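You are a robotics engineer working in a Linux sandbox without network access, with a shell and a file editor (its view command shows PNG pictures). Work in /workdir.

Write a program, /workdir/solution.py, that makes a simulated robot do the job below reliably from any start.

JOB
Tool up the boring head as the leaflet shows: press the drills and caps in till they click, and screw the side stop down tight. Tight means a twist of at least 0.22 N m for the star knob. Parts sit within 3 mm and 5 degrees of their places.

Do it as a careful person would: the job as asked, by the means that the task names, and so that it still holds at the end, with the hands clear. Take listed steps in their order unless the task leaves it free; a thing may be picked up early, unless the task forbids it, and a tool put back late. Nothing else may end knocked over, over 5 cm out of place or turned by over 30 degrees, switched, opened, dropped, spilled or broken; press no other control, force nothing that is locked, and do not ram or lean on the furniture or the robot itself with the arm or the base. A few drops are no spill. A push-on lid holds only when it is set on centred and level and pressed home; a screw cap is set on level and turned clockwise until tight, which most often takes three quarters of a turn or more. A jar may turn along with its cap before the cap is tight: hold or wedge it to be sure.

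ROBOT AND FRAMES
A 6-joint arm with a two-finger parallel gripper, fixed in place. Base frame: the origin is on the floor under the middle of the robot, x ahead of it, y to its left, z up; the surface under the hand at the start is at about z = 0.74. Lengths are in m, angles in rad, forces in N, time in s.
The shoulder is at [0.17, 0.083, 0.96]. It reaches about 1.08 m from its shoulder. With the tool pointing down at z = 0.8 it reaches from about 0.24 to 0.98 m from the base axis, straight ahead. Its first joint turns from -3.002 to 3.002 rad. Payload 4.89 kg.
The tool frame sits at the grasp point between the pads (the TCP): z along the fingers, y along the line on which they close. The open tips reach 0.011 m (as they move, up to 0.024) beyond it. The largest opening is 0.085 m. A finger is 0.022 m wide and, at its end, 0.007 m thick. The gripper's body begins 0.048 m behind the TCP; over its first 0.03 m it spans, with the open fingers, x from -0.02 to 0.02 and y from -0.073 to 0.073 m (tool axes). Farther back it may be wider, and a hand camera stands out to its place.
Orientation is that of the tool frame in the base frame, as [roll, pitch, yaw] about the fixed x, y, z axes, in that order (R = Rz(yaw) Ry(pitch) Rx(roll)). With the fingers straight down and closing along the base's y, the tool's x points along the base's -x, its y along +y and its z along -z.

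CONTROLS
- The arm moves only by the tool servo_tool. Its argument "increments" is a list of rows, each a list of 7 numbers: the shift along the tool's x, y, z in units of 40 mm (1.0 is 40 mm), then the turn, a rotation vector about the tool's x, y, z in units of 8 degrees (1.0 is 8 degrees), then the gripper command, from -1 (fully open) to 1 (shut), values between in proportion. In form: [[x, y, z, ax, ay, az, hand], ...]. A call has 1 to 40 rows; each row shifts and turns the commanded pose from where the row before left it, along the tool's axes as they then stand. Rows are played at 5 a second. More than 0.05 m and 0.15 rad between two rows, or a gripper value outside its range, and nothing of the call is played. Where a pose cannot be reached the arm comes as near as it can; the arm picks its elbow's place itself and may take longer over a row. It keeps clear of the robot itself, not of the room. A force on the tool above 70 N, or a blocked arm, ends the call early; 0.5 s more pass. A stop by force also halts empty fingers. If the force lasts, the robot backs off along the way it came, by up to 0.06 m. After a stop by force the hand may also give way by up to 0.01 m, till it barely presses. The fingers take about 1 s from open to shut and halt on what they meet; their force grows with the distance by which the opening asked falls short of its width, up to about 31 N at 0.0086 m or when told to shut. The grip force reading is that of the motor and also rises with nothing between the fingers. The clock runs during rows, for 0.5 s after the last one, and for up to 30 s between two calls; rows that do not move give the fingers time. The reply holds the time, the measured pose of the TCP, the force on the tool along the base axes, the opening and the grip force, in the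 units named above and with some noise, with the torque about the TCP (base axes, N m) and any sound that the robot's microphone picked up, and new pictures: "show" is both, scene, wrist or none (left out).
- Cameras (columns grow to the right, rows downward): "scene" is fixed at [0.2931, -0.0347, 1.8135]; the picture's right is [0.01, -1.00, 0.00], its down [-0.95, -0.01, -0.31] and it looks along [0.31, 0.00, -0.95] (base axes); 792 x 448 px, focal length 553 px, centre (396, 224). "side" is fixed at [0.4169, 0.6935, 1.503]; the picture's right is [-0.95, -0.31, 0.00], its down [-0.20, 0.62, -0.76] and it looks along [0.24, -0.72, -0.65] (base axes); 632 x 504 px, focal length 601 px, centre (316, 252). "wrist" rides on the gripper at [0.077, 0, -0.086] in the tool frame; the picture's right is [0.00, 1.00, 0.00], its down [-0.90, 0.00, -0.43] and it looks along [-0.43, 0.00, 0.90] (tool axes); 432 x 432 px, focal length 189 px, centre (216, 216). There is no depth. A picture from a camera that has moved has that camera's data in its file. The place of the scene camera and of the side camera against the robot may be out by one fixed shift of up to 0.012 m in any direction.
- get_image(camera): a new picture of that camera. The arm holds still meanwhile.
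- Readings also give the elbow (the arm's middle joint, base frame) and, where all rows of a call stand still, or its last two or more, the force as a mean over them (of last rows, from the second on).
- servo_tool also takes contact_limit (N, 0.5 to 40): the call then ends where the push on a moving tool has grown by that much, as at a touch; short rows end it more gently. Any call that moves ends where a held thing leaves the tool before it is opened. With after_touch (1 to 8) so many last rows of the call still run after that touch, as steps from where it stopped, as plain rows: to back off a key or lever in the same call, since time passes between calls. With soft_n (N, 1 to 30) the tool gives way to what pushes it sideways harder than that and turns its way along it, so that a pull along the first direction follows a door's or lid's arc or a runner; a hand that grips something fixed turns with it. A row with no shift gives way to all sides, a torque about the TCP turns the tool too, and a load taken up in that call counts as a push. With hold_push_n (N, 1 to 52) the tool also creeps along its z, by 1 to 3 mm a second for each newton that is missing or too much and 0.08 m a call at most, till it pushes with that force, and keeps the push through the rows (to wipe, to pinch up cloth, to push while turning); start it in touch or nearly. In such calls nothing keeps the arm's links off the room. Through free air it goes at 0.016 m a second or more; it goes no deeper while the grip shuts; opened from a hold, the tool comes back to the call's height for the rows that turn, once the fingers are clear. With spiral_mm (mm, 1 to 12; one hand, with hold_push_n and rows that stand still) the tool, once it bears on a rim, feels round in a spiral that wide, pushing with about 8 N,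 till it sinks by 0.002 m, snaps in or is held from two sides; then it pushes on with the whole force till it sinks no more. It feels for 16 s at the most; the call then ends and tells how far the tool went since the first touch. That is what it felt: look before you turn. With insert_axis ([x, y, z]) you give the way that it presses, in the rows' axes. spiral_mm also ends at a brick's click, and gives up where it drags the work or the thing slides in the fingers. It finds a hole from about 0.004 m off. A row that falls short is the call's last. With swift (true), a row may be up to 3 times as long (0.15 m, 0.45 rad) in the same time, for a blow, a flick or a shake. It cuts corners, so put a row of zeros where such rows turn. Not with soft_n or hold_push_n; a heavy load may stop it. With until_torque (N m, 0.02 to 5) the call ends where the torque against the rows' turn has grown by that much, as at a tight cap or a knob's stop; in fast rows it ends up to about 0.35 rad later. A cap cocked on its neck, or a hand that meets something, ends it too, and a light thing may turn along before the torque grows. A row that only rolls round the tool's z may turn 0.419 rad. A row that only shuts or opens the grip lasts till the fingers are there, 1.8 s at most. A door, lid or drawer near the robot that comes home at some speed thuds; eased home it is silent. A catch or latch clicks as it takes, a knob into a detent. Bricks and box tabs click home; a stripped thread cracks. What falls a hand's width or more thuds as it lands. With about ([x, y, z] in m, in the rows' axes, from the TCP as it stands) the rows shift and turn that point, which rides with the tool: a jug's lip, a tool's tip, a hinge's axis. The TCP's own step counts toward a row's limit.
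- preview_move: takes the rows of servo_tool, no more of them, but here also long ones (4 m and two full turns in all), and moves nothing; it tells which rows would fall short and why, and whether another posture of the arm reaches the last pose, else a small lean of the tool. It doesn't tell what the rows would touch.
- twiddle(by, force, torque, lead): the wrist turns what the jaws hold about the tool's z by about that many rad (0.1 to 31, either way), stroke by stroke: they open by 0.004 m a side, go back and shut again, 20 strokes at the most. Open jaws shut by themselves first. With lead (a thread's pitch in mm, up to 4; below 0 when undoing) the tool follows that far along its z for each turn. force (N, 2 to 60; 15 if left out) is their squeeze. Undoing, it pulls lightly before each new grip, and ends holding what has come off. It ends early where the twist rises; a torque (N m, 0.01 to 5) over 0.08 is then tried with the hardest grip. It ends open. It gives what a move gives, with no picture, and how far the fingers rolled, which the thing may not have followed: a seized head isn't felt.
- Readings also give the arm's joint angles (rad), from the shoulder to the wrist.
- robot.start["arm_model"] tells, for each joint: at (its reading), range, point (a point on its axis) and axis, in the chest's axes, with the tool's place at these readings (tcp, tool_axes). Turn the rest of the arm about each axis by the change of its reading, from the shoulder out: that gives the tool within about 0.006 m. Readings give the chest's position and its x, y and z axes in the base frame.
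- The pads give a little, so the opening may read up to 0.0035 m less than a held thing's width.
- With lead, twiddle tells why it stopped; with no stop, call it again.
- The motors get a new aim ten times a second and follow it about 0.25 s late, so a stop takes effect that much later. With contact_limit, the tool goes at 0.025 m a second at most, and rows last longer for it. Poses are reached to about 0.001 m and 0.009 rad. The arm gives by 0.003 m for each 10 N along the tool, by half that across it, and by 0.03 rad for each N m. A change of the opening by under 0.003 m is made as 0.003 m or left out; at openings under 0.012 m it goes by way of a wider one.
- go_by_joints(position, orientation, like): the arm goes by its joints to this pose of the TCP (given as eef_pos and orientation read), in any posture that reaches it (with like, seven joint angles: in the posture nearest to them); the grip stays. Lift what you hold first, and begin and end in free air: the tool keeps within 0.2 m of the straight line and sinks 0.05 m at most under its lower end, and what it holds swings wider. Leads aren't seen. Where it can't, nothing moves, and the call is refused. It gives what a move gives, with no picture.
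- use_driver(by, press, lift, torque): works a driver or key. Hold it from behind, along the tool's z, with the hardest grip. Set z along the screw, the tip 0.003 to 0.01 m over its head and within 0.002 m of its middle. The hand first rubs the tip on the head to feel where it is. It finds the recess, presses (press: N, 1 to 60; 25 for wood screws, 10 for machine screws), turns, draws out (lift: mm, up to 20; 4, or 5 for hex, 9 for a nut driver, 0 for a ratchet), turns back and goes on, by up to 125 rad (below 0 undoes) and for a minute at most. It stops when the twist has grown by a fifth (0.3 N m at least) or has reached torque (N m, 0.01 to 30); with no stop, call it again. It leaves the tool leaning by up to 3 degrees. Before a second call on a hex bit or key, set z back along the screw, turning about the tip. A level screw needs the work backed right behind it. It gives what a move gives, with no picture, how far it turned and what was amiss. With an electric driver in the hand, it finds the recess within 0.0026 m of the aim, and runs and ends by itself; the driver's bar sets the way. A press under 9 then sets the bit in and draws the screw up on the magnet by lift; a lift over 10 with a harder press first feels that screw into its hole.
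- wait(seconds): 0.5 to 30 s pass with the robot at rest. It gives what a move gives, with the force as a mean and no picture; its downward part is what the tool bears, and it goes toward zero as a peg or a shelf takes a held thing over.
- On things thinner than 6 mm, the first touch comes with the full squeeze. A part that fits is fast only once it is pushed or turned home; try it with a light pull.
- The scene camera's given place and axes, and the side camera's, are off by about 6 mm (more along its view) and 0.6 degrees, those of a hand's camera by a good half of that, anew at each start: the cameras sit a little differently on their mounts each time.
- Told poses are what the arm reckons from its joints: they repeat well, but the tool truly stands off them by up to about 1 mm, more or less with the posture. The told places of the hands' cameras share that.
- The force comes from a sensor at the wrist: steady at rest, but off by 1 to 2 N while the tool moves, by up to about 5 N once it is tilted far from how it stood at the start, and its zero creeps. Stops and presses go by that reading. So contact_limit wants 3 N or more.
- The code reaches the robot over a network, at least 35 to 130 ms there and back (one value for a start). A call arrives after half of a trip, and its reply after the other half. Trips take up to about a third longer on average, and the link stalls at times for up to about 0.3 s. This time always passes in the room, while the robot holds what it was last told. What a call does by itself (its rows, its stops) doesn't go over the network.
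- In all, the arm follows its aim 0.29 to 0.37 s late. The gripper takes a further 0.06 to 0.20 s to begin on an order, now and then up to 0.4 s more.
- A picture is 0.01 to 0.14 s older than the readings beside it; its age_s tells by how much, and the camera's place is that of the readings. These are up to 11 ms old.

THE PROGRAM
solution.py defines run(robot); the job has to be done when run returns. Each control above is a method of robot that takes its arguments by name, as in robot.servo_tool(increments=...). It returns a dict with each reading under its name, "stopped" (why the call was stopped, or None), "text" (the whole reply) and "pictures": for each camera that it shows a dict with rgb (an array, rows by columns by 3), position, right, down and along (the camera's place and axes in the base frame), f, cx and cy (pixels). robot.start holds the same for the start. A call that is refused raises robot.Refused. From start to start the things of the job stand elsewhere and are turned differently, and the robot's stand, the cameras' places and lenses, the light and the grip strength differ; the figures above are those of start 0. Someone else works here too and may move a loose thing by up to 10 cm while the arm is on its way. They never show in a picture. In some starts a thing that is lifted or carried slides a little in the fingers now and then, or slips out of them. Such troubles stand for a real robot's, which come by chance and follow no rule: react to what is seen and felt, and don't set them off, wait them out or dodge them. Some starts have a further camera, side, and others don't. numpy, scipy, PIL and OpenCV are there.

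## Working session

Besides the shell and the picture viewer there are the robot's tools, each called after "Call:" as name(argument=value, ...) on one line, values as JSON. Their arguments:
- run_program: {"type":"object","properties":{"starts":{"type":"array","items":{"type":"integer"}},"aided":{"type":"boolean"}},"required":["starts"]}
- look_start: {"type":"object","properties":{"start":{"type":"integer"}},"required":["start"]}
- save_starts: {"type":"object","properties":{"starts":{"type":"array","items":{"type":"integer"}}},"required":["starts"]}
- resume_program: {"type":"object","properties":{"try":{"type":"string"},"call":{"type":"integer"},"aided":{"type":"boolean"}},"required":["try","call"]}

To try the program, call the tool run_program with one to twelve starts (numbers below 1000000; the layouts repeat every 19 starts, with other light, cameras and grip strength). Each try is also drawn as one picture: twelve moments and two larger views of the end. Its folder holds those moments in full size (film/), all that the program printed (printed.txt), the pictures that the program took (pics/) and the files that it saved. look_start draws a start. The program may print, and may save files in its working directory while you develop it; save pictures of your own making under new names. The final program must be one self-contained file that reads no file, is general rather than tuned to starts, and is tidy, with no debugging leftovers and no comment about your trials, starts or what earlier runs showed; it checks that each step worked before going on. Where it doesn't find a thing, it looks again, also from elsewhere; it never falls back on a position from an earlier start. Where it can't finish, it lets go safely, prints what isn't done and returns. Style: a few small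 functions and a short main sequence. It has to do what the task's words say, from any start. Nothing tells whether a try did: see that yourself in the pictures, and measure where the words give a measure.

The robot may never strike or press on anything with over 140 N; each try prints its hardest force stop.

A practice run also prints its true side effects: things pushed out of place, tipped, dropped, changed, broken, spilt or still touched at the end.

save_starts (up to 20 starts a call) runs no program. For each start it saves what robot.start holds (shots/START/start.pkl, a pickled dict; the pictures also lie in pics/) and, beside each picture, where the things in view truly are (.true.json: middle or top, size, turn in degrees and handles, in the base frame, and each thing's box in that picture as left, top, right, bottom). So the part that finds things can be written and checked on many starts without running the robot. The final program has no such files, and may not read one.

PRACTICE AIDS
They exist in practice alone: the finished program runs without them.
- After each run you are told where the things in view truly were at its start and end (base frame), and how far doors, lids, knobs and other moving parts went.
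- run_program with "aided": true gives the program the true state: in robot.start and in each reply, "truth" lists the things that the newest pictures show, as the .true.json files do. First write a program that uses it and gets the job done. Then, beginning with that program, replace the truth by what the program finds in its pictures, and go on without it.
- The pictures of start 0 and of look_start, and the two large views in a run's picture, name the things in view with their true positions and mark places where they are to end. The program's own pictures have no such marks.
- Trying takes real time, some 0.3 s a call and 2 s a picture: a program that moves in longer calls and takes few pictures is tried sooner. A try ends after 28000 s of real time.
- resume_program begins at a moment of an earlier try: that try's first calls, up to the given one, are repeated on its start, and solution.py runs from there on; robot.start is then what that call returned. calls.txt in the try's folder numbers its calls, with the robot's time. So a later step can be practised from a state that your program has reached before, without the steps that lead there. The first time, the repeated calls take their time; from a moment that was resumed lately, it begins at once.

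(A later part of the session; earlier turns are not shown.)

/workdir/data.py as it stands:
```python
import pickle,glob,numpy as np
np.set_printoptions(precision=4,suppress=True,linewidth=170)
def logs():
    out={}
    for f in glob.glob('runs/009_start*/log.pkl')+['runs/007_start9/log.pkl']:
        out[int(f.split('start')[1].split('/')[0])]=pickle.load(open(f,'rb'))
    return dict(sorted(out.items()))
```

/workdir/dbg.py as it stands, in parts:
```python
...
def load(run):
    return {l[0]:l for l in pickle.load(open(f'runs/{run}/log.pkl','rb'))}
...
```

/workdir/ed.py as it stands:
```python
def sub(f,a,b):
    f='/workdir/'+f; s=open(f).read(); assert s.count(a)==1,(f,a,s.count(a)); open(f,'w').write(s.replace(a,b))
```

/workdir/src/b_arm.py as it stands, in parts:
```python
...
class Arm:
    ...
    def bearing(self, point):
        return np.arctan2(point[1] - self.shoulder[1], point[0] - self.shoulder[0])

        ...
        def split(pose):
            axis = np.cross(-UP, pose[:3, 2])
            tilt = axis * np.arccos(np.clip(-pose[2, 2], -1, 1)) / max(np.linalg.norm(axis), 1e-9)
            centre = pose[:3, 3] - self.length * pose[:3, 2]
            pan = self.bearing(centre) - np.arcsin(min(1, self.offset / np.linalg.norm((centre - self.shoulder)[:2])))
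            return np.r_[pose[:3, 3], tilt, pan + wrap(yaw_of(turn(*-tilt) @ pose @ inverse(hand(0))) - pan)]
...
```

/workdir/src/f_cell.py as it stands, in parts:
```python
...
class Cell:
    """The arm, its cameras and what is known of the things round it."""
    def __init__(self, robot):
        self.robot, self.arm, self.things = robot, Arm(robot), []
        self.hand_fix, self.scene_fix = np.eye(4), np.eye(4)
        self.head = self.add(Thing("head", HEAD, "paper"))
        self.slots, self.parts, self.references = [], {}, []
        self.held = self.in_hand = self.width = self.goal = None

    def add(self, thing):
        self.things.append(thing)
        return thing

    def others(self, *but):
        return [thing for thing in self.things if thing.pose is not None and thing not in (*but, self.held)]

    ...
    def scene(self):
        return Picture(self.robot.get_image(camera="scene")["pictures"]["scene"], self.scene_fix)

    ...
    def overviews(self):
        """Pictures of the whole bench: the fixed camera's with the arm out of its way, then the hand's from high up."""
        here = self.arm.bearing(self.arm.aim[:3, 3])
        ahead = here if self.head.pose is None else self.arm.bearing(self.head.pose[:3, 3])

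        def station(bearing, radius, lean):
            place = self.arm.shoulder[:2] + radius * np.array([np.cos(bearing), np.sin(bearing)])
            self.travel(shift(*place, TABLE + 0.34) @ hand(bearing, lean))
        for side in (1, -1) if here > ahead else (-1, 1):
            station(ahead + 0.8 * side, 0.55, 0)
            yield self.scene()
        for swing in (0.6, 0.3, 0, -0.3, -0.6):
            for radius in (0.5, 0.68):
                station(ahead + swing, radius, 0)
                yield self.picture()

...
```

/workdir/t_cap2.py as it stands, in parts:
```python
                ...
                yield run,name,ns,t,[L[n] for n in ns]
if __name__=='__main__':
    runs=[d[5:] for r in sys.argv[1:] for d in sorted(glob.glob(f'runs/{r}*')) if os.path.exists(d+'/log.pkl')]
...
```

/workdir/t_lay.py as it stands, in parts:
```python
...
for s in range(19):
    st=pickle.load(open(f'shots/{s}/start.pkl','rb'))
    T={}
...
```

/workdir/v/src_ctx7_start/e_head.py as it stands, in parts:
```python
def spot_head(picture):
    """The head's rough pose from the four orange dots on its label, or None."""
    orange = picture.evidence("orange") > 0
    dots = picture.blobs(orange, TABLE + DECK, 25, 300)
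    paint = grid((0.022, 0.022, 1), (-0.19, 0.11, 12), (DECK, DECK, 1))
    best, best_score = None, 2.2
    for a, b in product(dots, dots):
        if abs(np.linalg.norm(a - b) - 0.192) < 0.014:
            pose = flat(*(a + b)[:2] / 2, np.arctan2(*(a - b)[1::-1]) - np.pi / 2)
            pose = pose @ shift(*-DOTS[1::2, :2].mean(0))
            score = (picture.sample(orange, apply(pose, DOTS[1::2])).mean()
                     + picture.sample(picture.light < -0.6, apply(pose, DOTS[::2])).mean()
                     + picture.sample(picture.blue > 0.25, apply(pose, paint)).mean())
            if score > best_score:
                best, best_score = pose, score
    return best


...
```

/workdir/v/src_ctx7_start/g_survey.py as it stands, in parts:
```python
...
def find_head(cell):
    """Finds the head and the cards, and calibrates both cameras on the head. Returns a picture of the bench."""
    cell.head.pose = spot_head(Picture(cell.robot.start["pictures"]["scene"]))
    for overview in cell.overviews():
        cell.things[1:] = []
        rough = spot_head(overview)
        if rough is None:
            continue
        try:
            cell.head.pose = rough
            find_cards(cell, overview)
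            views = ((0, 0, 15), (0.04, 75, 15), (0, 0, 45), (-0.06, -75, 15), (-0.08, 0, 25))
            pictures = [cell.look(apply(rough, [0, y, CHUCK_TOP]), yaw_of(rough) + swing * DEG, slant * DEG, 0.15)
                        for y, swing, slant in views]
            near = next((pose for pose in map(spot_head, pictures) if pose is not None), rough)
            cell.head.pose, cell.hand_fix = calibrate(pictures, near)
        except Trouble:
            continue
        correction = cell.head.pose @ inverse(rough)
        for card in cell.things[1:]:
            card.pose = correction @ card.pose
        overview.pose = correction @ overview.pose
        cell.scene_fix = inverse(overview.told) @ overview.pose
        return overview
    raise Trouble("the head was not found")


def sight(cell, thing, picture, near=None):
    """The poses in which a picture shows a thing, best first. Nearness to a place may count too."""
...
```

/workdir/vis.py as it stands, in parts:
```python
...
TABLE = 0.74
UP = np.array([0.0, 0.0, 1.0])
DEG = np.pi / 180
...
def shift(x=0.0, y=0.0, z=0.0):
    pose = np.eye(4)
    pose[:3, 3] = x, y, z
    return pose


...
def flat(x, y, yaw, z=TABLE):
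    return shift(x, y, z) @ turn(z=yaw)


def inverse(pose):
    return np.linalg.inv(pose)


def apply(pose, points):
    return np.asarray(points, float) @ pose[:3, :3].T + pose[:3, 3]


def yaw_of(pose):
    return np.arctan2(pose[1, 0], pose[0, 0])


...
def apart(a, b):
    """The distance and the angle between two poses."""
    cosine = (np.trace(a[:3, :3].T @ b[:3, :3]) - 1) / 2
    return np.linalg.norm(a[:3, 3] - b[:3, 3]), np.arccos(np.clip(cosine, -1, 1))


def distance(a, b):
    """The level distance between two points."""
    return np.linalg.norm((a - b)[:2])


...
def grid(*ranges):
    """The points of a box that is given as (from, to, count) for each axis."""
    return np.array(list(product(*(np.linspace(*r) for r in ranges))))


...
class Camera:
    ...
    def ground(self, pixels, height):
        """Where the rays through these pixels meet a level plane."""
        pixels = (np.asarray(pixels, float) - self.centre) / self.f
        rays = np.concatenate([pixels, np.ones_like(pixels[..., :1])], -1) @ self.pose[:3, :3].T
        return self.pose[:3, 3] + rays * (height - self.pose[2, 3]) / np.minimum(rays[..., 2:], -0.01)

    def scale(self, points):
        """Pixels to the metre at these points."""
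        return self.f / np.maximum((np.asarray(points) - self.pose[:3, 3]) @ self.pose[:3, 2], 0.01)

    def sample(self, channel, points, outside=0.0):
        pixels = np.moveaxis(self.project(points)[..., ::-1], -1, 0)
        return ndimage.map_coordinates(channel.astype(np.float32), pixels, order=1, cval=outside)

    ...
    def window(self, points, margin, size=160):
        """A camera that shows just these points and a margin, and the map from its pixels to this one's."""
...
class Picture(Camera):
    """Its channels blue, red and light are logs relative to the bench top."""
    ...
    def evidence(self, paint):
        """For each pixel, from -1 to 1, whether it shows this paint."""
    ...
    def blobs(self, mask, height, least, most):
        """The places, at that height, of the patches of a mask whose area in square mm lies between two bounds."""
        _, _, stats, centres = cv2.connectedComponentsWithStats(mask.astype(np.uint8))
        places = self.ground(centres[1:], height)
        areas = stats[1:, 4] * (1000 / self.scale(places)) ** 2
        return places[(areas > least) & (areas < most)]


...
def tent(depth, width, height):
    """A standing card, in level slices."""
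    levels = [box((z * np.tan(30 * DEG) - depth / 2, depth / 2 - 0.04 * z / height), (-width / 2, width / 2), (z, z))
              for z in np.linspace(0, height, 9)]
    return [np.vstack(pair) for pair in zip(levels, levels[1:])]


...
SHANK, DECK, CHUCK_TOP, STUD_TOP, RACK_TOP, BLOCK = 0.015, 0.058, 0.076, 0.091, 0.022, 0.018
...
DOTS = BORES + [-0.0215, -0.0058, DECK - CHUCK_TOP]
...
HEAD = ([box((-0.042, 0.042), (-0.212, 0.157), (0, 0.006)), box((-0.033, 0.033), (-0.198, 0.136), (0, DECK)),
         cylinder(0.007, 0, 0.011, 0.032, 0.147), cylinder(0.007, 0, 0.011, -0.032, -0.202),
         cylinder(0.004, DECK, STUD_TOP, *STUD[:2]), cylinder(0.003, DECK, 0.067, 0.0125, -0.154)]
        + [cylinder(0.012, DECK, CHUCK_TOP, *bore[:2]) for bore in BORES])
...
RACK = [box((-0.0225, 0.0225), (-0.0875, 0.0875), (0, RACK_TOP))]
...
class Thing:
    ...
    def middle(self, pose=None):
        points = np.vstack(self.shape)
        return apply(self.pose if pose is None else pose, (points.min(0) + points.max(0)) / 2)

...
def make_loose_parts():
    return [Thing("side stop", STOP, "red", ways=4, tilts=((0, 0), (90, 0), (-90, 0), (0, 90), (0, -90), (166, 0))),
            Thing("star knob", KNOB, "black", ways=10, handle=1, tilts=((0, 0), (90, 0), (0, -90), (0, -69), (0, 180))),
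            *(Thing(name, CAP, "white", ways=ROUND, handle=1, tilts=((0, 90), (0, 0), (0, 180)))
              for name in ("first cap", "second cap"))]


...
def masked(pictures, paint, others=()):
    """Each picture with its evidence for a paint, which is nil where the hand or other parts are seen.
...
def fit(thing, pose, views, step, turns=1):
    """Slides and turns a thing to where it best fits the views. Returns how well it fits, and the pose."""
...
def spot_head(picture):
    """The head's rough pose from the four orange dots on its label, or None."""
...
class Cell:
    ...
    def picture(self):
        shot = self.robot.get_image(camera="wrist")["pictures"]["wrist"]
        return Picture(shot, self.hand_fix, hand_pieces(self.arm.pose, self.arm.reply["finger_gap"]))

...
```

```bash
cd /workdir; for d in runs/025_start{133,145,147,149,151,153} runs/024_start{136,142}; do echo $d; grep -B2 -A1 " twidd " $d/dev.txt | grep -vE "^--|^>" | sed -E "s/\{'by.*\} //; s/err=[^a]*a=/a=/; s/ +/ /g" | cut -c1-150 | tr '\n' ';' ; echo; done | cut -c1-1100; grep -E "force|70" runs/025_start148/dev.txt | grep -vE "TOUCH|pic|servo n=[0-9]+  t=[0-9]+ p=\[[^F]*F=\[-?[0-9], -?[0-9], -?[0-9]\]" | tail -8 | cut -c1-250
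```

```text
runs/025_start133
 312 servo n=1 t=717 p=[0.726, -0.1954, 0.8622] a=0.006 gap=44.8 F=[0, 0, 1] ; 313 servo n=1 t=718 p=[0.7257, -0.1953, 0.8663] a=0.006 gap=44.8 F=[0, -1, 1] ; 314 twidd n=0 t=784 p=[0.725, -0.1977, 0.8662] a=1.049 gap=54.1 F=[0, 0, 0] ; TEXT fingers rolled: 16.755 | strokes: 6; 315 twidd n=0 t=850 p=[0.7246, -0.1966, 0.8651] a=1.043 gap=54.1 F=[0, 0, 0] ; TEXT fingers rolled: 15.708 | strokes: 6; 316 twidd n=0 t=888 p=[0.7254, -0.1962, 0.8654] a=0.929 gap=54.1 F=[0, -1, 0] the twist at the wrist rose to the torque asked for ; TEXT fingers rolled: 4.887 | strokes: 4 | stopped: the twist at the wrist rose to the torque asked for;
runs/025_start145
 242 servo n=1 t=554 p=[0.8232, -0.0476, 0.8626] a=0.000 gap=44.2 F=[0, 0, 1] ; 243 servo n=1 t=555 p=[0.8232, -0.0475, 0.8667] a=0.000 gap=44.2 F=[0, 0, 0] ; 244 twidd n=0 t=625 p=[0.8237, -0.0455, 0.8658] a=2.441 gap=54.1 F=[0, 0, 0] ; TEXT fingers rolled: 19.548 | strokes: 7; 245 twidd n=0 t=690 p=[0.8245, -0.0479, 0.8648] a=2.441 gap=54.1 F=[0, 0, 0] ; TEXT fingers rolled: 15.708 | strokes: 6; 246 twidd n=0 t=716 p=[0.8239, -0.0469, 0.8649] a=2.231 gap=54.1 F=[0, 0, 1] the twist at the wrist rose to the torque asked for ; TEXT fingers rolled: 2.269 | strokes: 3 | stopped: the twist at the wrist rose to the torque asked for;
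runs/025_start147
 268 servo n=1 t=615 p=[0.7253, -0.0493, 0.8627] a=0.000 gap=44.0 F=[1, 1, 0] ; 269 servo n=1 t=616 p=[0.7262, -0.0492, 0.867] a=0.000 gap=44.0 F=[0, 1, 0] ; 270 twidd n=0 t=685 p=[0.7245, -0.0468, 0.8653] a=1.736 gap=54.1 F=[0, 2, -1] ; TEXT fingers rolled: 20.246 | strokes: 7; 271 twidd n=0 t=753 p=[0.7252, -0.0447, 0.8638] a=1.728 gap=54.1 F=[0, 2, -1] ; TEXT fingers rolled: 15.708 | strokes: 6; 272 twidd n=0 t=778 p=[0.7264, -0.0459, 0.8635] a=3.032 gap=54.1 F=[1, 2, 0] the twist at the wrist rose to the torque asked for ; TEXT fingers rolled: 1.414 | strokes: 3 | stopped: the twist at the wrist rose to the torque asked for;
runs/025_start149
 279 servo n=1 t=633 p=[0.8734, -0.097, 0.862] a=0.000 gap=44.1 F=[0, 0, 0] ; 280 servo n=1 t=634 p=[0.8734, -0.0971, 0.8662] a=0.002 gap=44.1 F=[0, 0, 1] ; 281 twidd n=0 t=701 p=[0.8755, -0.0975, 0.8644] a=1.052 gap=53.9 F=[0, 1, 1] ; TEXT fingers rolled: 16.755 | strokes: 6; 282 twidd n=0 t=770 p=[0.875, -0.0962, 0.8627] a=1.049 gap=53.9 F=[0, 0, 0] ; TEXT fingers rolled: 15.708 | strokes: 6; 283 twidd n=0 t=809 p=[0.8745, -0.0963, 0.8629] a=0.901 gap=54.5 F=[0, 0, 0] the twist at the wrist rose to the torque asked for ; TEXT fingers rolled: 5.288 | strokes: 4 | stopped: the twist at the wrist rose to the torque asked for;
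runs/025_start151
 334 servo n=1 t=845 p=[0.8763, -0.0456, 0.8622] a=0.005 gap=44.9 F=[0, -1, 0] ; 335 servo n=1 t=846 p=[0.8763, -0.0471, 0.8656] a=0.005 gap=44.9 F=[0, 0, 0] ; 336 twidd n=0 t=914 p=[0.874, -0.0455, 0.8638] a=1.222 gap=54.1 F=[0, -1, 0] ; TEXT fingers rolled: 16.93 | strokes: 6; 337 twidd n=0 t=980 p=[0.8752, -0.0476, 0.8624] a=1.220 gap=54.1 F=[0, 0, 0] ; TEXT fingers rolled: 15.708 | strokes: 6; 338 twidd n=0 t=1019 p=[0.8756, -0.0458, 0.863] a=0.939 gap=54.1 F=[0, -1, 0] the twist at the wrist rose to the torque asked for ; TEXT fingers rolled: 4.904 | strokes: 4 | stopped: the twist at the wrist rose to the torque asked for;
runs/025_start153
 295 servo n=1 t=737 p=[0.8766, -0.145, 0.862] a=0.004 gap=44.1 F=[0, 0, 0] ; 296 servo n=1 t=738 p=[0.8757, -0.1464, 0.8635] a=0.004 gap=44.1 F=[0, 0, 0] ; 297 twidd n=0 t=806 p=[0.8741, -0.1447, 0.8633] a=1.040 gap=54.0 F=[0, 0, 0] ; TEXT fingers rolled: 16.755 | strokes: 6; 298 twidd n=0 t=876 p=[0.8762, -0.1472, 0.8631] a=1.035 gap=54.0 F=[0, 0, 0] ; TEXT fingers rolled: 15.708 | strokes: 6; 299 twidd n=0 t=916 p=[0.8753, -0.1454, 0.8627] a=0.866 gap=54.0 F=[0, 0, 1] the twist at the wrist rose to the torque asked for ; TEXT fingers rolled: 5.271 | strokes: 4 | stopped: the twist at the wrist rose to the torque asked for;
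runs/024_start136
 424 servo n=1 t=912 p=[0.876, -0.0467, 0.862] a=0.000 gap=44.1 F=[1, 1, 0] ; 425 servo n=1 t=913 p=[0.876, -0.0468, 0.8661] a=0.000 gap=44.1 F=[0, 0, 0] ; 426 twidd n=0 t=980 p=[0.8753, -0.0475, 0.8646] a=3.139 gap=53.8 F=[0, 1, 0] ; TEXT fingers rolled: 18.85 | strokes: 7; 427 twidd n=0 t=1047 p=[0.8739, -0.045, 0.8632] a=3.139 gap=53.8 F=[0, 0, 0] ; TEXT fingers rolled: 15.708 | strokes: 6; 428 twidd n=0 t=1074 p=[0.8756, -0.0458, 0.8631] a=2.132 gap=53.8 F=[1, 0, 0] the twist at the wrist rose to the torque asked for ; TEXT fingers rolled: 2.269 | strokes: 3 | stopped: the twist at the wrist rose to the torque asked for;
runs/024_start142
 312 servo n=1 t=740 p=[0.9263, -0.1947, 0.8627] a=0.000 gap=44.7 F=[0, 0, 1] ; 313 servo n=1 t=740 p=[0.9262, -0.1945, 0.8667] a=0.000 gap=44.7 F=[0, 1, 0] ; 314 twidd n=0 t=812 p=[0.9255, -0.196, 0.8639] a=1.755 gap=54.0 F=[0, 0, 0] ; TEXT fingers rolled: 20.246 | strokes: 7; 315 twidd n=0 t=879 p=[0.9258, -0.1935, 0.8623] a=1.752 gap=54.0 F=[-1, 0, 1] ; TEXT fingers rolled: 15.708 | strokes: 6; 316 twidd n=0 t=905 p=[0.9258, -0.1946, 0.8619] a=2.237 gap=54.0 F=[0, 0, 0] the twist at the wrist rose to the torque asked for ; TEXT fingers rolled: 1.798 | strokes: 3 | stopped: the twist at the wrist rose to the torque asked for;
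< seek  (array([0.4702, 0.7404, 0.7495]), 166)
  245 servo n=4 {'contact_limit': 12} t=583 p=[0.5705, 0.3006, 0.8238] err=[1.8, 0.6, -0.1] a=0.004 gap=43.9 F=[1, 0, -2]   T:inhand err tool[-0.8, 0.4, 0.4] tilt 0 yaw -31.0
  272 twidd n=0 {'by': 31, 'force': 15, 'torque': 0.3, 'lead': 1.25} t=709 p=[0.7225, 0.3019, 0.8685] err=[2.0, -0.7, -0.6] a=1.055 gap=54.1 F=[0, 0, -1]  
  273 twidd n=0 {'by': 31, 'force': 15, 'torque': 0.3, 'lead': 1.25} t=775 p=[0.7211, 0.3041, 0.8675] err=[0.6, 1.5, -1.6] a=1.049 gap=54.1 F=[0, -1, -1]  
      TEXT fingers rolled: 15.708 | strokes: 6
  274 twidd n=0 {'by': 31, 'force': 15, 'torque': 0.3, 'lead': 1.25} t=818 p=[0.7217, 0.3029, 0.8715] err=[1.2, 0.3, 2.4] a=0.943 gap=0.0 F=[0, 0, 0] the grip shut on nothing 
  275 twidd n=0 {'by': 31, 'force': 15, 'torque': 0.3, 'lead': 1.25} t=821 p=[0.7217, 0.3029, 0.8715] err=[1.2, 0.3, 2.4] a=0.943 gap=0.0 F=[0, 0, -1] the jaws are shut, and hold nothing 
      TEXT chest axes: [[1.0, 0.0, 0.0], [0.0, 1.0, 0.0], [0.0, 0.0, 1.0]] | stops so far: 3, the hardest at 70 N
```

```bash
cd /workdir; export OMP_NUM_THREADS=1; cat > t_spot.py <<'E'
from dbg import *
ims=[]
for run in sys.argv[1:]:
    L=load(run); n=min(k for k in L if L[k][1]=='scene'); l=L[n]; p=Picture(l[2])
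    o=p.evidence('orange'); dots=p.blobs(o>0,TABLE+DECK,25,300); print(run,n,np.round(dots[:,:2],3).tolist(),spot_head(p) is not None)
    ims.append(np.hstack([l[2]['rgb'][:,:,::-1],cv2.cvtColor(((o+1)*127).astype(np.uint8),cv2.COLOR_GRAY2BGR)]))
cv2.imwrite('v/a.png',np.vstack(ims))
E
python t_spot.py 025_start146 025_start150
```

```text
025_start146 2 [[0.806, -0.21], [0.757, 0.056], [0.755, 0.186], [0.929, 0.429]] False
025_start150 2 [[0.779, -1.521], [0.989, -1.406], [0.952, -1.03], [0.933, -1.028], [0.877, -1.031], [0.856, -1.03], [0.797, -1.035], [1.205, -0.709], [0.9, -0.192], [0.85, 0.039], [0.851, 0.103], [0.849, 0.166], [0.899, 0.311], [0.85, 0.339], [0.849, 0.381], [0.85, 0.41], [0.849, 0.462], [0.706, 0.46]] False
```

View /workdir/v/a.png

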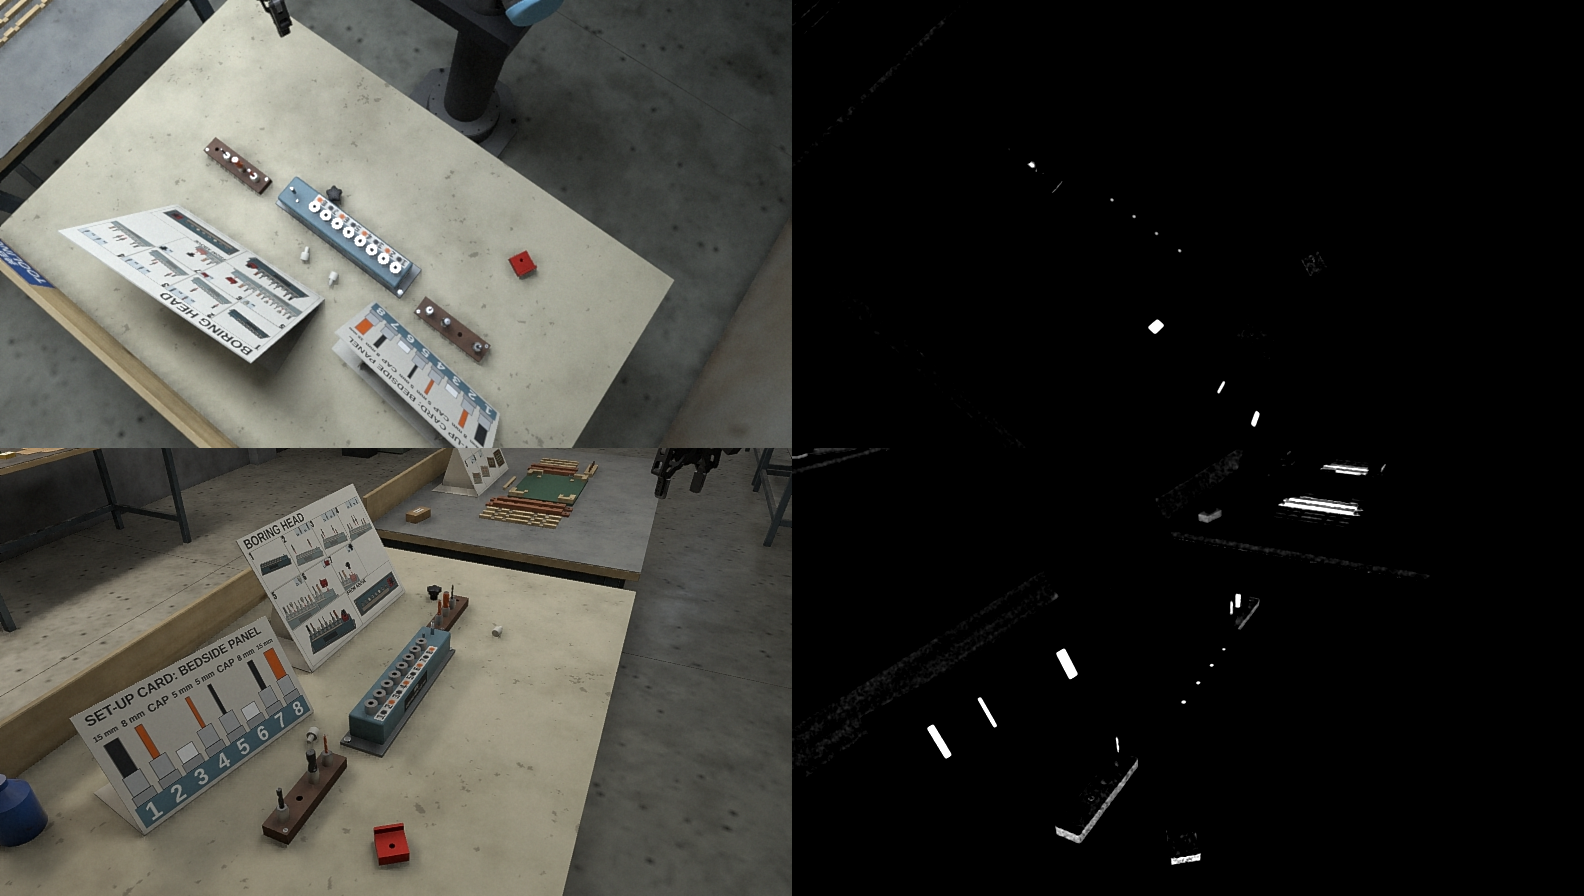

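```bash
cd /workdir; ls shots | sort -n | tr '\n' ' '; ls shots/0 shots/0/pics; cat t_head.py | head -40; du -sh shots; df -h . | tail -1
```

```text
0 1 2 3 4 5 6 7 8 9 10 11 12 13 14 15 16 17 18 shots/0:
pics
start.pkl

shots/0/pics:
000_scene.json
000_scene.png
000_scene.true.json
000_side.json
000_side.png
000_side.true.json
000_wrist.json
000_wrist.png
000_wrist.true.json
import vis
from vis import *
import data, mont, time, pickle
L=data.logs(); res={}; CAL={}
for s,log in L.items():
    H=[l[1] for l in log if l[0]=='H'][0]
    park=[Picture(l[1]) for l in log if l[0]=='park'][0]
    h0=spot_head(park)
    sv=[Picture(l[1],tool=l[2]) for l in log if l[0]=='survey']
    h1=[spot_head(p) for p in sv]
    pics=[Picture(l[1],tool=l[2]) for l in log if l[0]=='head']
    h2=[spot_head(p) for p in pics]
    def err(h): 
        if h is None: return None
        e=inverse(H)@h; return np.round([e[0,3]*1e3,e[1,3]*1e3,e[2,3]*1e3,yaw_of(e)/DEG],1).tolist()
    t=time.time()
    try:
        h,fix=calibrate(pics,[x for x in h2 if x is not None][0])
    except Exception as e:
        print(s,'FAIL',repr(e)); continue
    CAL[s]=(h,fix)
    marks,fit=vis.DBG
    print(s,'scene',err(h0),'survey',[x is not None for x in h1],[x is not None for x in h2],'cal',err(h),'n',len(marks),'med',np.median(np.abs(fit.fun[:-7])*0.3).round(2),'fix',(fit.x[4:7]*1e3).round(1),(fit.x[7:]/DEG).round(2),round(time.time()-t,1))
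    for p,pt,px in marks:
        e=apply(inverse(h),p.ground(px,h[2,3]+pt[2]))-pt
        res.setdefault(tuple(np.round(pt,4)),[]).append(e[:2]*1e3)
for k,v in sorted(res.items()): print(k,len(v),np.median(v,0).round(2),(1.48*np.median(np.abs(v-np.median(v,0)),0)).round(2))
pickle.dump(CAL,open('cal.pkl','wb'))
70M	shots
/dev/vda        252G  9.0G   73G  12% /
```

Call:
save_starts(starts=[200,201,202,203,204,205,206,207,208,209,210,211,212,213,214,215,216,217,218,219])

```text
shots/200: start.pkl, pics/000_scene.true.json, pics/000_wrist.true.json, pics/000_side.true.json
shots/201: start.pkl, pics/000_scene.true.json, pics/000_wrist.true.json, pics/000_side.true.json
shots/202: start.pkl, pics/000_scene.true.json, pics/000_wrist.true.json, pics/000_side.true.json
shots/203: start.pkl, pics/000_scene.true.json, pics/000_wrist.true.json, pics/000_side.true.json
shots/204: start.pkl, pics/000_scene.true.json, pics/000_wrist.true.json, pics/000_side.true.json
shots/205: start.pkl, pics/000_scene.true.json, pics/000_wrist.true.json, pics/000_side.true.json
shots/206: start.pkl, pics/000_scene.true.json, pics/000_wrist.true.json, pics/000_side.true.json
shots/207: start.pkl, pics/000_scene.true.json, pics/000_wrist.true.json, pics/000_side.true.json
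shots/208: start.pkl, pics/000_scene.true.json, pics/000_wrist.true.json, pics/000_side.true.json
shots/209: start.pkl, pics/000_scene.true.json, pics/000_wrist.true.json, pics/000_side.true.json
shots/210: start.pkl, pics/000_scene.true.json, pics/000_wrist.true.json, pics/000_side.true.json
shots/211: start.pkl, pics/000_scene.true.json, pics/000_wrist.true.json, pics/000_side.true.json
shots/212: start.pkl, pics/000_scene.true.json, pics/000_wrist.true.json, pics/000_side.true.json
shots/213: start.pkl, pics/000_scene.true.json, pics/000_wrist.true.json, pics/000_side.true.json
shots/214: start.pkl, pics/000_scene.true.json, pics/000_wrist.true.json, pics/000_side.true.json
shots/215: start.pkl, pics/000_scene.true.json, pics/000_wrist.true.json, pics/000_side.true.json
shots/216: start.pkl, pics/000_scene.true.json, pics/000_wrist.true.json, pics/000_side.true.json
shots/217: start.pkl, pics/000_scene.true.json, pics/000_wrist.true.json, pics/000_side.true.json
shots/218: start.pkl, pics/000_scene.true.json, pics/000_wrist.true.json, pics/000_side.true.json
shots/219: start.pkl, pics/000_scene.true.json, pics/000_wrist.true.json, pics/000_side.true.json
```

Call:
save_starts(starts=[220,221,222,223,224,225,226,227,228,229,230,231,232,233,234,235,236,237,238,239])

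```text
shots/220: start.pkl, pics/000_scene.true.json, pics/000_wrist.true.json, pics/000_side.true.json
shots/221: start.pkl, pics/000_scene.true.json, pics/000_wrist.true.json, pics/000_side.true.json
shots/222: start.pkl, pics/000_scene.true.json, pics/000_wrist.true.json, pics/000_side.true.json
shots/223: start.pkl, pics/000_scene.true.json, pics/000_wrist.true.json, pics/000_side.true.json
shots/224: start.pkl, pics/000_scene.true.json, pics/000_wrist.true.json, pics/000_side.true.json
shots/225: start.pkl, pics/000_scene.true.json, pics/000_wrist.true.json, pics/000_side.true.json
shots/226: start.pkl, pics/000_scene.true.json, pics/000_wrist.true.json, pics/000_side.true.json
shots/227: start.pkl, pics/000_scene.true.json, pics/000_wrist.true.json, pics/000_side.true.json
shots/228: start.pkl, pics/000_scene.true.json, pics/000_wrist.true.json, pics/000_side.true.json
shots/229: start.pkl, pics/000_scene.true.json, pics/000_wrist.true.json, pics/000_side.true.json
shots/230: start.pkl, pics/000_scene.true.json, pics/000_wrist.true.json, pics/000_side.true.json
shots/231: start.pkl, pics/000_scene.true.json, pics/000_wrist.true.json, pics/000_side.true.json
shots/232: start.pkl, pics/000_scene.true.json, pics/000_wrist.true.json, pics/000_side.true.json
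shots/233: start.pkl, pics/000_scene.true.json, pics/000_wrist.true.json, pics/000_side.true.json
shots/234: start.pkl, pics/000_scene.true.json, pics/000_wrist.true.json, pics/000_side.true.json
shots/235: start.pkl, pics/000_scene.true.json, pics/000_wrist.true.json, pics/000_side.true.json
shots/236: start.pkl, pics/000_scene.true.json, pics/000_wrist.true.json, pics/000_side.true.json
shots/237: start.pkl, pics/000_scene.true.json, pics/000_wrist.true.json, pics/000_side.true.json
shots/238: start.pkl, pics/000_scene.true.json, pics/000_wrist.true.json, pics/000_side.true.json
shots/239: start.pkl, pics/000_scene.true.json, pics/000_wrist.true.json, pics/000_side.true.json
```

Call:
save_starts(starts=[240,241,242,243,244,245,246,247,248,249,250,251,252,253,254,255,256,257,258,259])

```text
shots/240: start.pkl, pics/000_scene.true.json, pics/000_wrist.true.json, pics/000_side.true.json
shots/241: start.pkl, pics/000_scene.true.json, pics/000_wrist.true.json, pics/000_side.true.json
shots/242: start.pkl, pics/000_scene.true.json, pics/000_wrist.true.json, pics/000_side.true.json
shots/243: start.pkl, pics/000_scene.true.json, pics/000_wrist.true.json, pics/000_side.true.json
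shots/244: start.pkl, pics/000_scene.true.json, pics/000_wrist.true.json, pics/000_side.true.json
shots/245: start.pkl, pics/000_scene.true.json, pics/000_wrist.true.json, pics/000_side.true.json
shots/246: start.pkl, pics/000_scene.true.json, pics/000_wrist.true.json, pics/000_side.true.json
shots/247: start.pkl, pics/000_scene.true.json, pics/000_wrist.true.json, pics/000_side.true.json
shots/248: start.pkl, pics/000_scene.true.json, pics/000_wrist.true.json, pics/000_side.true.json
shots/249: start.pkl, pics/000_scene.true.json, pics/000_wrist.true.json, pics/000_side.true.json
shots/250: start.pkl, pics/000_scene.true.json, pics/000_wrist.true.json, pics/000_side.true.json
shots/251: start.pkl, pics/000_scene.true.json, pics/000_wrist.true.json, pics/000_side.true.json
shots/252: start.pkl, pics/000_scene.true.json, pics/000_wrist.true.json, pics/000_side.true.json
shots/253: start.pkl, pics/000_scene.true.json, pics/000_wrist.true.json, pics/000_side.true.json
shots/254: start.pkl, pics/000_scene.true.json, pics/000_wrist.true.json, pics/000_side.true.json
shots/255: start.pkl, pics/000_scene.true.json, pics/000_wrist.true.json, pics/000_side.true.json
shots/256: start.pkl, pics/000_scene.true.json, pics/000_wrist.true.json, pics/000_side.true.json
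shots/257: start.pkl, pics/000_scene.true.json, pics/000_wrist.true.json, pics/000_side.true.json
shots/258: start.pkl, pics/000_scene.true.json, pics/000_wrist.true.json, pics/000_side.true.json
shots/259: start.pkl, pics/000_scene.true.json, pics/000_wrist.true.json, pics/000_side.true.json
```

Call:
save_starts(starts=[260,261,262,263,264,265,266,267,268,269,270,271,272,273,274,275,276,277,278,279])

```text
shots/260: start.pkl, pics/000_scene.true.json, pics/000_wrist.true.json, pics/000_side.true.json
shots/261: start.pkl, pics/000_scene.true.json, pics/000_wrist.true.json, pics/000_side.true.json
shots/262: start.pkl, pics/000_scene.true.json, pics/000_wrist.true.json, pics/000_side.true.json
shots/263: start.pkl, pics/000_scene.true.json, pics/000_wrist.true.json, pics/000_side.true.json
shots/264: start.pkl, pics/000_scene.true.json, pics/000_wrist.true.json, pics/000_side.true.json
shots/265: start.pkl, pics/000_scene.true.json, pics/000_wrist.true.json, pics/000_side.true.json
shots/266: start.pkl, pics/000_scene.true.json, pics/000_wrist.true.json, pics/000_side.true.json
shots/267: start.pkl, pics/000_scene.true.json, pics/000_wrist.true.json, pics/000_side.true.json
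shots/268: start.pkl, pics/000_scene.true.json, pics/000_wrist.true.json, pics/000_side.true.json
shots/269: start.pkl, pics/000_scene.true.json, pics/000_wrist.true.json, pics/000_side.true.json
shots/270: start.pkl, pics/000_scene.true.json, pics/000_wrist.true.json, pics/000_side.true.json
shots/271: start.pkl, pics/000_scene.true.json, pics/000_wrist.true.json, pics/000_side.true.json
shots/272: start.pkl, pics/000_scene.true.json, pics/000_wrist.true.json, pics/000_side.true.json
shots/273: start.pkl, pics/000_scene.true.json, pics/000_wrist.true.json, pics/000_side.true.json
shots/274: start.pkl, pics/000_scene.true.json, pics/000_wrist.true.json, pics/000_side.true.json
shots/275: start.pkl, pics/000_scene.true.json, pics/000_wrist.true.json, pics/000_side.true.json
shots/276: start.pkl, pics/000_scene.true.json, pics/000_wrist.true.json, pics/000_side.true.json
shots/277: start.pkl, pics/000_scene.true.json, pics/000_wrist.true.json, pics/000_side.true.json
shots/278: start.pkl, pics/000_scene.true.json, pics/000_wrist.true.json, pics/000_side.true.json
shots/279: start.pkl, pics/000_scene.true.json, pics/000_wrist.true.json, pics/000_side.true.json
```

Call:
save_starts(starts=[280,281,282,283,284,285,286,287,288,289,290,291,292,293,294,295,296,297,298,299])

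```text
shots/280: start.pkl, pics/000_scene.true.json, pics/000_wrist.true.json, pics/000_side.true.json
shots/281: start.pkl, pics/000_scene.true.json, pics/000_wrist.true.json, pics/000_side.true.json
shots/282: start.pkl, pics/000_scene.true.json, pics/000_wrist.true.json, pics/000_side.true.json
shots/283: start.pkl, pics/000_scene.true.json, pics/000_wrist.true.json, pics/000_side.true.json
shots/284: start.pkl, pics/000_scene.true.json, pics/000_wrist.true.json, pics/000_side.true.json
shots/285: start.pkl, pics/000_scene.true.json, pics/000_wrist.true.json, pics/000_side.true.json
shots/286: start.pkl, pics/000_scene.true.json, pics/000_wrist.true.json, pics/000_side.true.json
shots/287: start.pkl, pics/000_scene.true.json, pics/000_wrist.true.json, pics/000_side.true.json
shots/288: start.pkl, pics/000_scene.true.json, pics/000_wrist.true.json, pics/000_side.true.json
shots/289: start.pkl, pics/000_scene.true.json, pics/000_wrist.true.json, pics/000_side.true.json
shots/290: start.pkl, pics/000_scene.true.json, pics/000_wrist.true.json, pics/000_side.true.json
shots/291: start.pkl, pics/000_scene.true.json, pics/000_wrist.true.json, pics/000_side.true.json
shots/292: start.pkl, pics/000_scene.true.json, pics/000_wrist.true.json, pics/000_side.true.json
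shots/293: start.pkl, pics/000_scene.true.json, pics/000_wrist.true.json, pics/000_side.true.json
shots/294: start.pkl, pics/000_scene.true.json, pics/000_wrist.true.json, pics/000_side.true.json
shots/295: start.pkl, pics/000_scene.true.json, pics/000_wrist.true.json, pics/000_side.true.json
shots/296: start.pkl, pics/000_scene.true.json, pics/000_wrist.true.json, pics/000_side.true.json
shots/297: start.pkl, pics/000_scene.true.json, pics/000_wrist.true.json, pics/000_side.true.json
shots/298: start.pkl, pics/000_scene.true.json, pics/000_wrist.true.json, pics/000_side.true.json
shots/299: start.pkl, pics/000_scene.true.json, pics/000_wrist.true.json, pics/000_side.true.json
```

```bash
cd /workdir; python -c "
import json;print(json.dumps(json.load(open('shots/200/pics/000_scene.true.json')))[:1500])"
```

```text
{"time_s": 0.0, "things": [{"name": "side stop", "centre": [0.801, 0.415, 0.754], "size": [0.046, 0.044, 0.028], "yaw": -15.0, "tilt": 0, "foot_top_z": [0.74, 0.768], "box": [188, 253, 217, 279]}, {"name": "thick black drill", "centre": [0.8, 0.244, 0.786], "size": [0.019, 0.019, 0.078], "yaw": -90.0, "tilt": 0, "foot_top_z": [0.747, 0.825], "box": [281, 229, 295, 245]}, {"name": "medium orange drill", "centre": [0.8, -0.302, 0.786], "size": [0.019, 0.019, 0.078], "yaw": -90.0, "tilt": 0, "foot_top_z": [0.747, 0.825], "box": [553, 153, 568, 171]}, {"name": "blanking cap", "centre": [0.878, -0.066, 0.75], "size": [0.02, 0.02, 0.032], "yaw": -153.0, "tilt": 90, "foot_top_z": [0.74, 0.76], "box": [424, 156, 439, 172]}, {"name": "thin orange drill", "centre": [0.8, 0.202, 0.786], "size": [0.019, 0.019, 0.078], "yaw": -90.0, "tilt": 0, "foot_top_z": [0.747, 0.825], "box": [305, 225, 316, 239]}, {"name": "thin black drill", "centre": [0.8, -0.386, 0.786], "size":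 [0.019, 0.019, 0.078], "yaw": -90.0, "tilt": 0, "foot_top_z": [0.747, 0.825], "box": [592, 142, 608, 160]}, {"name": "blanking cap", "centre": [0.604, -0.149, 0.75], "size": [0.02, 0.02, 0.032], "yaw": 138.0, "tilt": 90, "foot_top_z": [0.74, 0.76], "box": [510, 273, 526, 289]}, {"name": "medium black drill", "centre": [0.8, 0.328, 0.786], "size": [0.019, 0.019, 0.078], "yaw": -90.0, "tilt": 0, "foot_top_z": [0.747, 0.825], "box": [237, 243, 252, 257]}, {"name": "thick orange drill", "centre": [0.8, -0.344, 0.786], "size": 
```

```bash
cd /workdir; export OMP_NUM_THREADS=1; cat > t_start.py <<'E'
from vis import *
import pickle,json,os,sys
from multiprocessing import Pool
def truth(s): return json.load(open(f'shots/{s}/pics/000_scene.true.json'))['things']
HEADS={}
for s in sorted(map(int,os.listdir('shots'))):
    T={t['name']:np.array(t['centre']) for t in truth(s)}
    if 'thick black drill' in T and 'thick orange drill' in T:
        a,b=T['thick black drill'],T['thick orange drill']; HEADS[s%19]=flat(*a[:2],np.arctan2(*(a-b)[1::-1])-np.pi/2)@shift(-0.025,-0.266)
STARTS=sorted(map(int,os.listdir('shots')))
def start(s): return pickle.load(open(f'shots/{s}/start.pkl','rb'))
def one(s):
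    st=start(s); p=Picture(st['pictures']['scene']); H=HEADS[s%19]; h=spot_head(p)
    e=None if h is None else inverse(H)@h
    mid=p.ground(p.centre,TABLE)
    return s,None if e is None else np.round([e[0,3]*1e3,e[1,3]*1e3,yaw_of(e)/DEG],1),round(float(p.scale(H[:3,3]))),np.round(apply(inverse(H),mid)[:2],2),np.round(apply(inverse(H),st['eef_pos'])[:2],2)
if __name__=='__main__':
    cv2.setNumThreads(1)
    with Pool(2) as p: R=p.map(one,STARTS)
    bad=[r for r in R if r[1] is None or np.abs(r[1][:2]).max()>35 or abs(r[1][2])>4]
    print(len(bad),'of',len(R),[(r[0],r[1],r[2]) for r in bad]); E=np.array([r[1] for r in R if r[1] is not None]); print(np.abs(E).max(0),E.std(0))
    print('scale',np.percentile([r[2] for r in R],[0,10,50,100]),'mid',np.percentile([r[3] for r in R],[0,50,100],axis=0),'eef',np.percentile([r[4] for r in R],[0,50,100],axis=0))
    ims=[]
    for r in bad[:24]:
        p=Picture(start(r[0])['pictures']['scene']); cam,aff=p.window(np.array([HEADS[r[0]%19][:3,3]+0.05*UP]),0.2,220)
        im=cv2.warpAffine(start(r[0])['pictures']['scene']['rgb'][:,:,::-1].copy(),aff,(220,220),flags=cv2.INTER_LINEAR|cv2.WARP_INVERSE_MAP); cv2.putText(im,str(r[0]),(3,14),0,0.5,(0,255,255),1); ims.append(im)
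    while len(ims)%6: ims.append(ims[0]*0)
    if ims: cv2.imwrite('v/a.png',np.vstack([np.hstack(ims[i:i+6]) for i in range(0,len(ims),6)]))
E
python t_start.py
```

```text
4 of 119 [(203, None, 478), (241, None, 506), (263, None, 523), (295, None, 521)]
[26.8 23.4  1.3] [7.82819121 8.6518412  0.37539242]
scale [421. 433. 500. 576.] mid [[-0.16 -0.18]
 [-0.01 -0.01]
 [ 0.17  0.2 ]] eef [[-0.57 -0.51]
 [-0.31 -0.04]
 [-0.1   0.37]]
```

View /workdir/v/a.png

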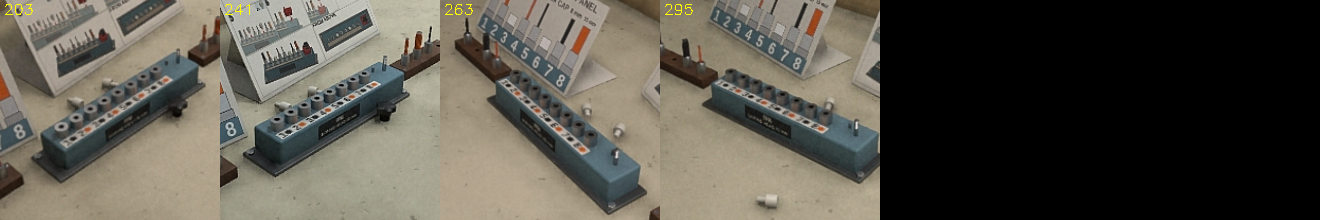

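```bash
cd /workdir; export OMP_NUM_THREADS=1; cat > t_start2.py <<'E'
from t_start import *
import dbg,glob
def cands(picture,thr,least):
    orange = picture.evidence("orange") > thr
    dots = picture.blobs(orange, TABLE + DECK, least, 400)
    paint = grid((0.022, 0.022, 1), (-0.19, 0.11, 12), (DECK, DECK, 1))
    for a, b in product(dots, dots):
        if abs(np.linalg.norm(a - b) - 0.192) < 0.014:
            pose = flat(*(a + b)[:2] / 2, np.arctan2(*(a - b)[1::-1]) - np.pi / 2)
            pose = pose @ shift(*-DOTS[1::2, :2].mean(0))
            yield pose,(picture.sample(orange, apply(pose, DOTS[1::2])).mean(), picture.sample(picture.light < -0.6, apply(pose, DOTS[::2])).mean(), picture.sample(picture.blue > 0.25, apply(pose, paint)).mean(),picture.sample(picture.blue > 0.2, apply(pose, paint)).mean())
def one(s):
    if isinstance(s,str):
        L=dbg.load(s); n=min(k for k in L if L[k][1]=='scene'); p=Picture(L[n][2]); s=int(s.split('start')[1])
    else: p=Picture(start(s)['pictures']['scene'])
    H=HEADS[s%19]; out=[]
    for thr,least in ((0,25),(0,5),(-0.5,10),(-0.9,10)):
        t,f=(0,(0,)),(0,(0,))
        for pose,sc in cands(p,thr,least):
            d,a=apart(pose,H)
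            if d<0.04 and a<0.1: t=max(t,(sum(sc[:3]),sc))
            else: f=max(f,(sum(sc[:3]),sc))
        out.append((t,f))
    return s,out
if __name__=='__main__':
    cv2.setNumThreads(1)
    with Pool(2) as p: R=p.map(one,STARTS+[d[5:] for r in ('023','024','025') for d in sorted(glob.glob(f'runs/{r}*'))])
    for k in range(4):
        print(k,'true',[(s,np.round(o[k][0][1],2).tolist()) for s,o in sorted(R,key=lambda r:r[1][k][0][0])[:6]],'\n  false',[(s,np.round(o[k][1][1],2).tolist()) for s,o in sorted(R,key=lambda r:-r[1][k][1][0])[:4]])
E
python t_start2.py
```

```text
0 true [(203, [0]), (241, [0]), (263, [0]), (295, [0]), (146, [0]), (150, [0])] 
  false [(293, [1.0, 0.75, 0.5600000023841858, 0.6700000166893005]), (281, [1.0, 0.75, 0.5, 0.6700000166893005]), (236, [0.75, 0.75, 0.6700000166893005, 0.6700000166893005]), (260, [0.75, 0.75, 0.6700000166893005, 0.6700000166893005])]
1 true [(295, [0.949999988079071, 1.0, 0.4099999964237213, 0.5699999928474426]), (203, [0.9599999785423279, 0.9700000286102295, 0.41999998688697815, 0.6200000047683716]), (293, [1.0, 0.9900000095367432, 0.4000000059604645, 0.4699999988079071]), (281, [1.0, 1.0, 0.4000000059604645, 0.46000000834465027]), (241, [1.0, 1.0, 0.4000000059604645, 0.5099999904632568]), (298, [1.0, 1.0, 0.550000011920929, 0.6399999856948853])] 
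  false [(241, [1.0, 0.75, 0.5799999833106995, 0.5799999833106995]), (293, [1.0, 0.75, 0.5600000023841858, 0.6700000166893005]), (203, [0.9599999785423279, 0.75, 0.550000011920929, 0.6700000166893005]), (281, [1.0, 0.75, 0.5, 0.6700000166893005])]
2 true [(281, [1.0, 0.9700000286102295, 0.4000000059604645, 0.49000000953674316]), (241, [1.0, 1.0, 0.38999998569488525, 0.49000000953674316]), (293, [1.0, 0.9800000190734863, 0.4099999964237213, 0.4699999988079071]), (295, [1.0, 1.0, 0.4000000059604645, 0.5600000023841858]), (203, [0.9900000095367432, 0.9800000190734863, 0.4300000071525574, 0.6200000047683716]), (298, [1.0, 1.0, 0.5799999833106995, 0.6800000071525574])] 
  false [(241, [1.0, 0.75, 0.5799999833106995, 0.5799999833106995]), (293, [1.0, 0.75, 0.550000011920929, 0.6700000166893005]), (203, [0.9900000095367432, 0.75, 0.5400000214576721, 0.6700000166893005]), (281, [1.0, 0.75, 0.5, 0.6700000166893005])]
3 true [(281, [1.0, 0.9700000286102295, 0.4000000059604645, 0.47999998927116394]), (241, [1.0, 1.0, 0.3799999952316284, 0.4699999988079071]), (293, [1.0, 0.9900000095367432, 0.38999998569488525, 0.4699999988079071]), (295, [1.0, 1.0, 0.4000000059604645, 0.5600000023841858]), (203, [1.0, 1.0, 0.4300000071525574, 0.6100000143051147]), (298, [1.0, 1.0, 0.5699999928474426, 0.6600000262260437])] 
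  false [(241, [1.0, 0.75, 0.5799999833106995, 0.5799999833106995]), (293, [1.0, 0.75, 0.5600000023841858, 0.6700000166893005]), (203, [1.0, 0.75, 0.5600000023841858, 0.6700000166893005]), (281, [1.0, 0.75, 0.5, 0.6700000166893005])]
```

```bash
cd /workdir; export OMP_NUM_THREADS=1; sed -i 's/picture.sample(picture.light < -0.6, apply(pose, DOTS\[::2\])).mean(),/picture.sample(picture.light < -0.5, apply(pose, DOTS[::2])).min(),/; s/((0,25),(0,5),(-0.5,10),(-0.9,10))/((-0.5,10),)/; s/range(4)/range(1)/; s/np.round(o\[k\]\[\([01]\)\]\[1\],2)/np.round(np.array(o[k][\1][1],float),2)/g' t_start2.py; python t_start2.py
```

```text
0 true [(238, [1.0, 0.0, 1.0, 1.0]), (281, [1.0, 0.96, 0.4, 0.49]), (241, [1.0, 1.0, 0.39, 0.49]), (295, [1.0, 1.0, 0.4, 0.56]), (293, [1.0, 1.0, 0.41, 0.47]), (203, [0.99, 1.0, 0.43, 0.62])] 
  false [(295, [1.0, 1.0, 0.0, 0.0]), (279, [0.82, 1.0, 0.0, 0.0]), (281, [0.73, 1.0, 0.0, 0.0]), (220, [1.0, 0.66, 0.0, 0.0])]
```

```bash
cd /workdir; export OMP_NUM_THREADS=1; python - <<'E'
from ed import sub
sub('src/e_head.py','''    orange = picture.evidence("orange") > 0
    dots = picture.blobs(orange, TABLE + DECK, 25, 300)
''','''    orange = picture.evidence("orange") > -0.5
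    dots = picture.blobs(orange, TABLE + DECK, 10, 400)
''')
sub('src/e_head.py','None, 2.2','None, 0.25')
sub('src/e_head.py','''                     + picture.sample(picture.light < -0.6, apply(pose, DOTS[::2])).mean()
                     + picture.sample(picture.blue > 0.25, apply(pose, paint)).mean())''','''                     * picture.sample(picture.light < -0.5, apply(pose, DOTS[::2])).mean() ** 4
                     * picture.sample(picture.blue > 0.22, apply(pose, paint)).mean())''')
sub('src/f_cell.py','''        here = self.arm.bearing(self.arm.aim[:3, 3])
        ahead = here if self.head.pose is None else self.arm.bearing(self.head.pose[:3, 3])
''','''        here, ahead = self.arm.bearing(self.arm.aim[:3, 3]), self.arm.bearing(self.middle)
''')
sub('src/f_cell.py','''        self.head = self.add(Thing("head", HEAD, "paper"))
''','''        scene = Picture(robot.start["pictures"]["scene"])
        self.head = self.add(Thing("head", HEAD, "paper", spot_head(scene)))
        self.middle = scene.ground(scene.centre, TABLE) if self.head.pose is None else self.head.pose[:3, 3]
''')
sub('src/g_survey.py','''    cell.head.pose = spot_head(Picture(cell.robot.start["pictures"]["scene"]))
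''','')
E
./build.sh dev.py; python t_start.py
cat > t_start3.py <<'E'
# find_cards, racks and loose parts on start pictures
from t_start import *
class R: pass
def one(s):
    r=R(); r.start=start(s); cell=Cell(r); p=Picture(r.start['pictures']['scene']); H=HEADS[s%19]; out=[]; sc=[]
    if cell.head.pose is None: return s,['nohead'],[]
    rough=cell.head.pose
    for name, shape in (("leaflet", tent(0.193, 0.42, 0.265)), ("set-up card", tent(0.143, 0.36, 0.179))):
        card = Thing(name, shape, "paper"); views = masked([p], card.paint, cell.others())
        score, card.pose = max((fit(card, cell.head.pose @ shift(0.24, y), views, 0.03) for y in np.linspace(-0.45, 0.45, 10)), key=first)
        cell.add(card); e=inverse(rough)@card.pose; sc+=[score,e[0,3],e[1,3],yaw_of(e)]
    c=H@inverse(rough); p.pose=c@p.pose
    for t in cell.things: t.pose=c@t.pose
    T=truth(s)
    for t in [Thing("rack", RACK, "brown") for _ in range(2)]+make_loose_parts():
        f=sight(cell,cell.add(t),p)
        want=[apply(H,[0.025,y,0]) for y in (0.287,-0.343)] if t.name=='rack' else [np.array(x['centre']) for x in T if x['name'][-3:]==t.name[-3:]]
        if not f: out.append(f"no {t.name}"+('' if len(want)>=(2 if t.name[-3:]=='cap' else 1) else '(hidden)')); continue
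        t.pose=f[0]; d=min([distance(w,t.middle()) for w in want]+[9])
        if d>0.02: out.append(f"{t.name} {d*1e3:.0f} off at {np.round(apply(inverse(H),t.middle())[:2]*1e3)}")
    return s,out,sc
if __name__=='__main__':
    cv2.setNumThreads(1)
    with Pool(2) as p: Rr=p.map(one,[int(a) for a in sys.argv[1:]] or STARTS,2)
    pickle.dump(Rr,open('v/start3.pkl','wb'))
    print('; '.join(f"{s}:{','.join(o)}" for s,o,sc in Rr if o))
    for s,o,sc in Rr:
        med=np.median([x[2] for x in Rr if x[0]%19==s%19 and x[2]],0); d=np.array(sc)-med if sc else None
        if sc and (min(sc[0],sc[4])<0.68 or np.abs(d[[1,2,5,6]]).max()>0.02 or np.abs(d[[3,7]]).max()>0.08): print(s,np.round(sc,2)[[0,4]],np.round(d[[1,2,3,5,6,7]],3))
E
time python t_start3.py
```

```text
0 of 119 []
[27.1 23.   1.2] [8.17651636 8.58383819 0.38507389]
scale [421. 433. 500. 576.] mid [[-0.16 -0.18]
 [-0.01 -0.01]
 [ 0.17  0.2 ]] eef [[-0.57 -0.51]
 [-0.31 -0.04]
 [-0.1   0.37]]
Still running in the background as job /tmp/bash_jobs.1000/507fd53a0b72 (pid 10534).
```

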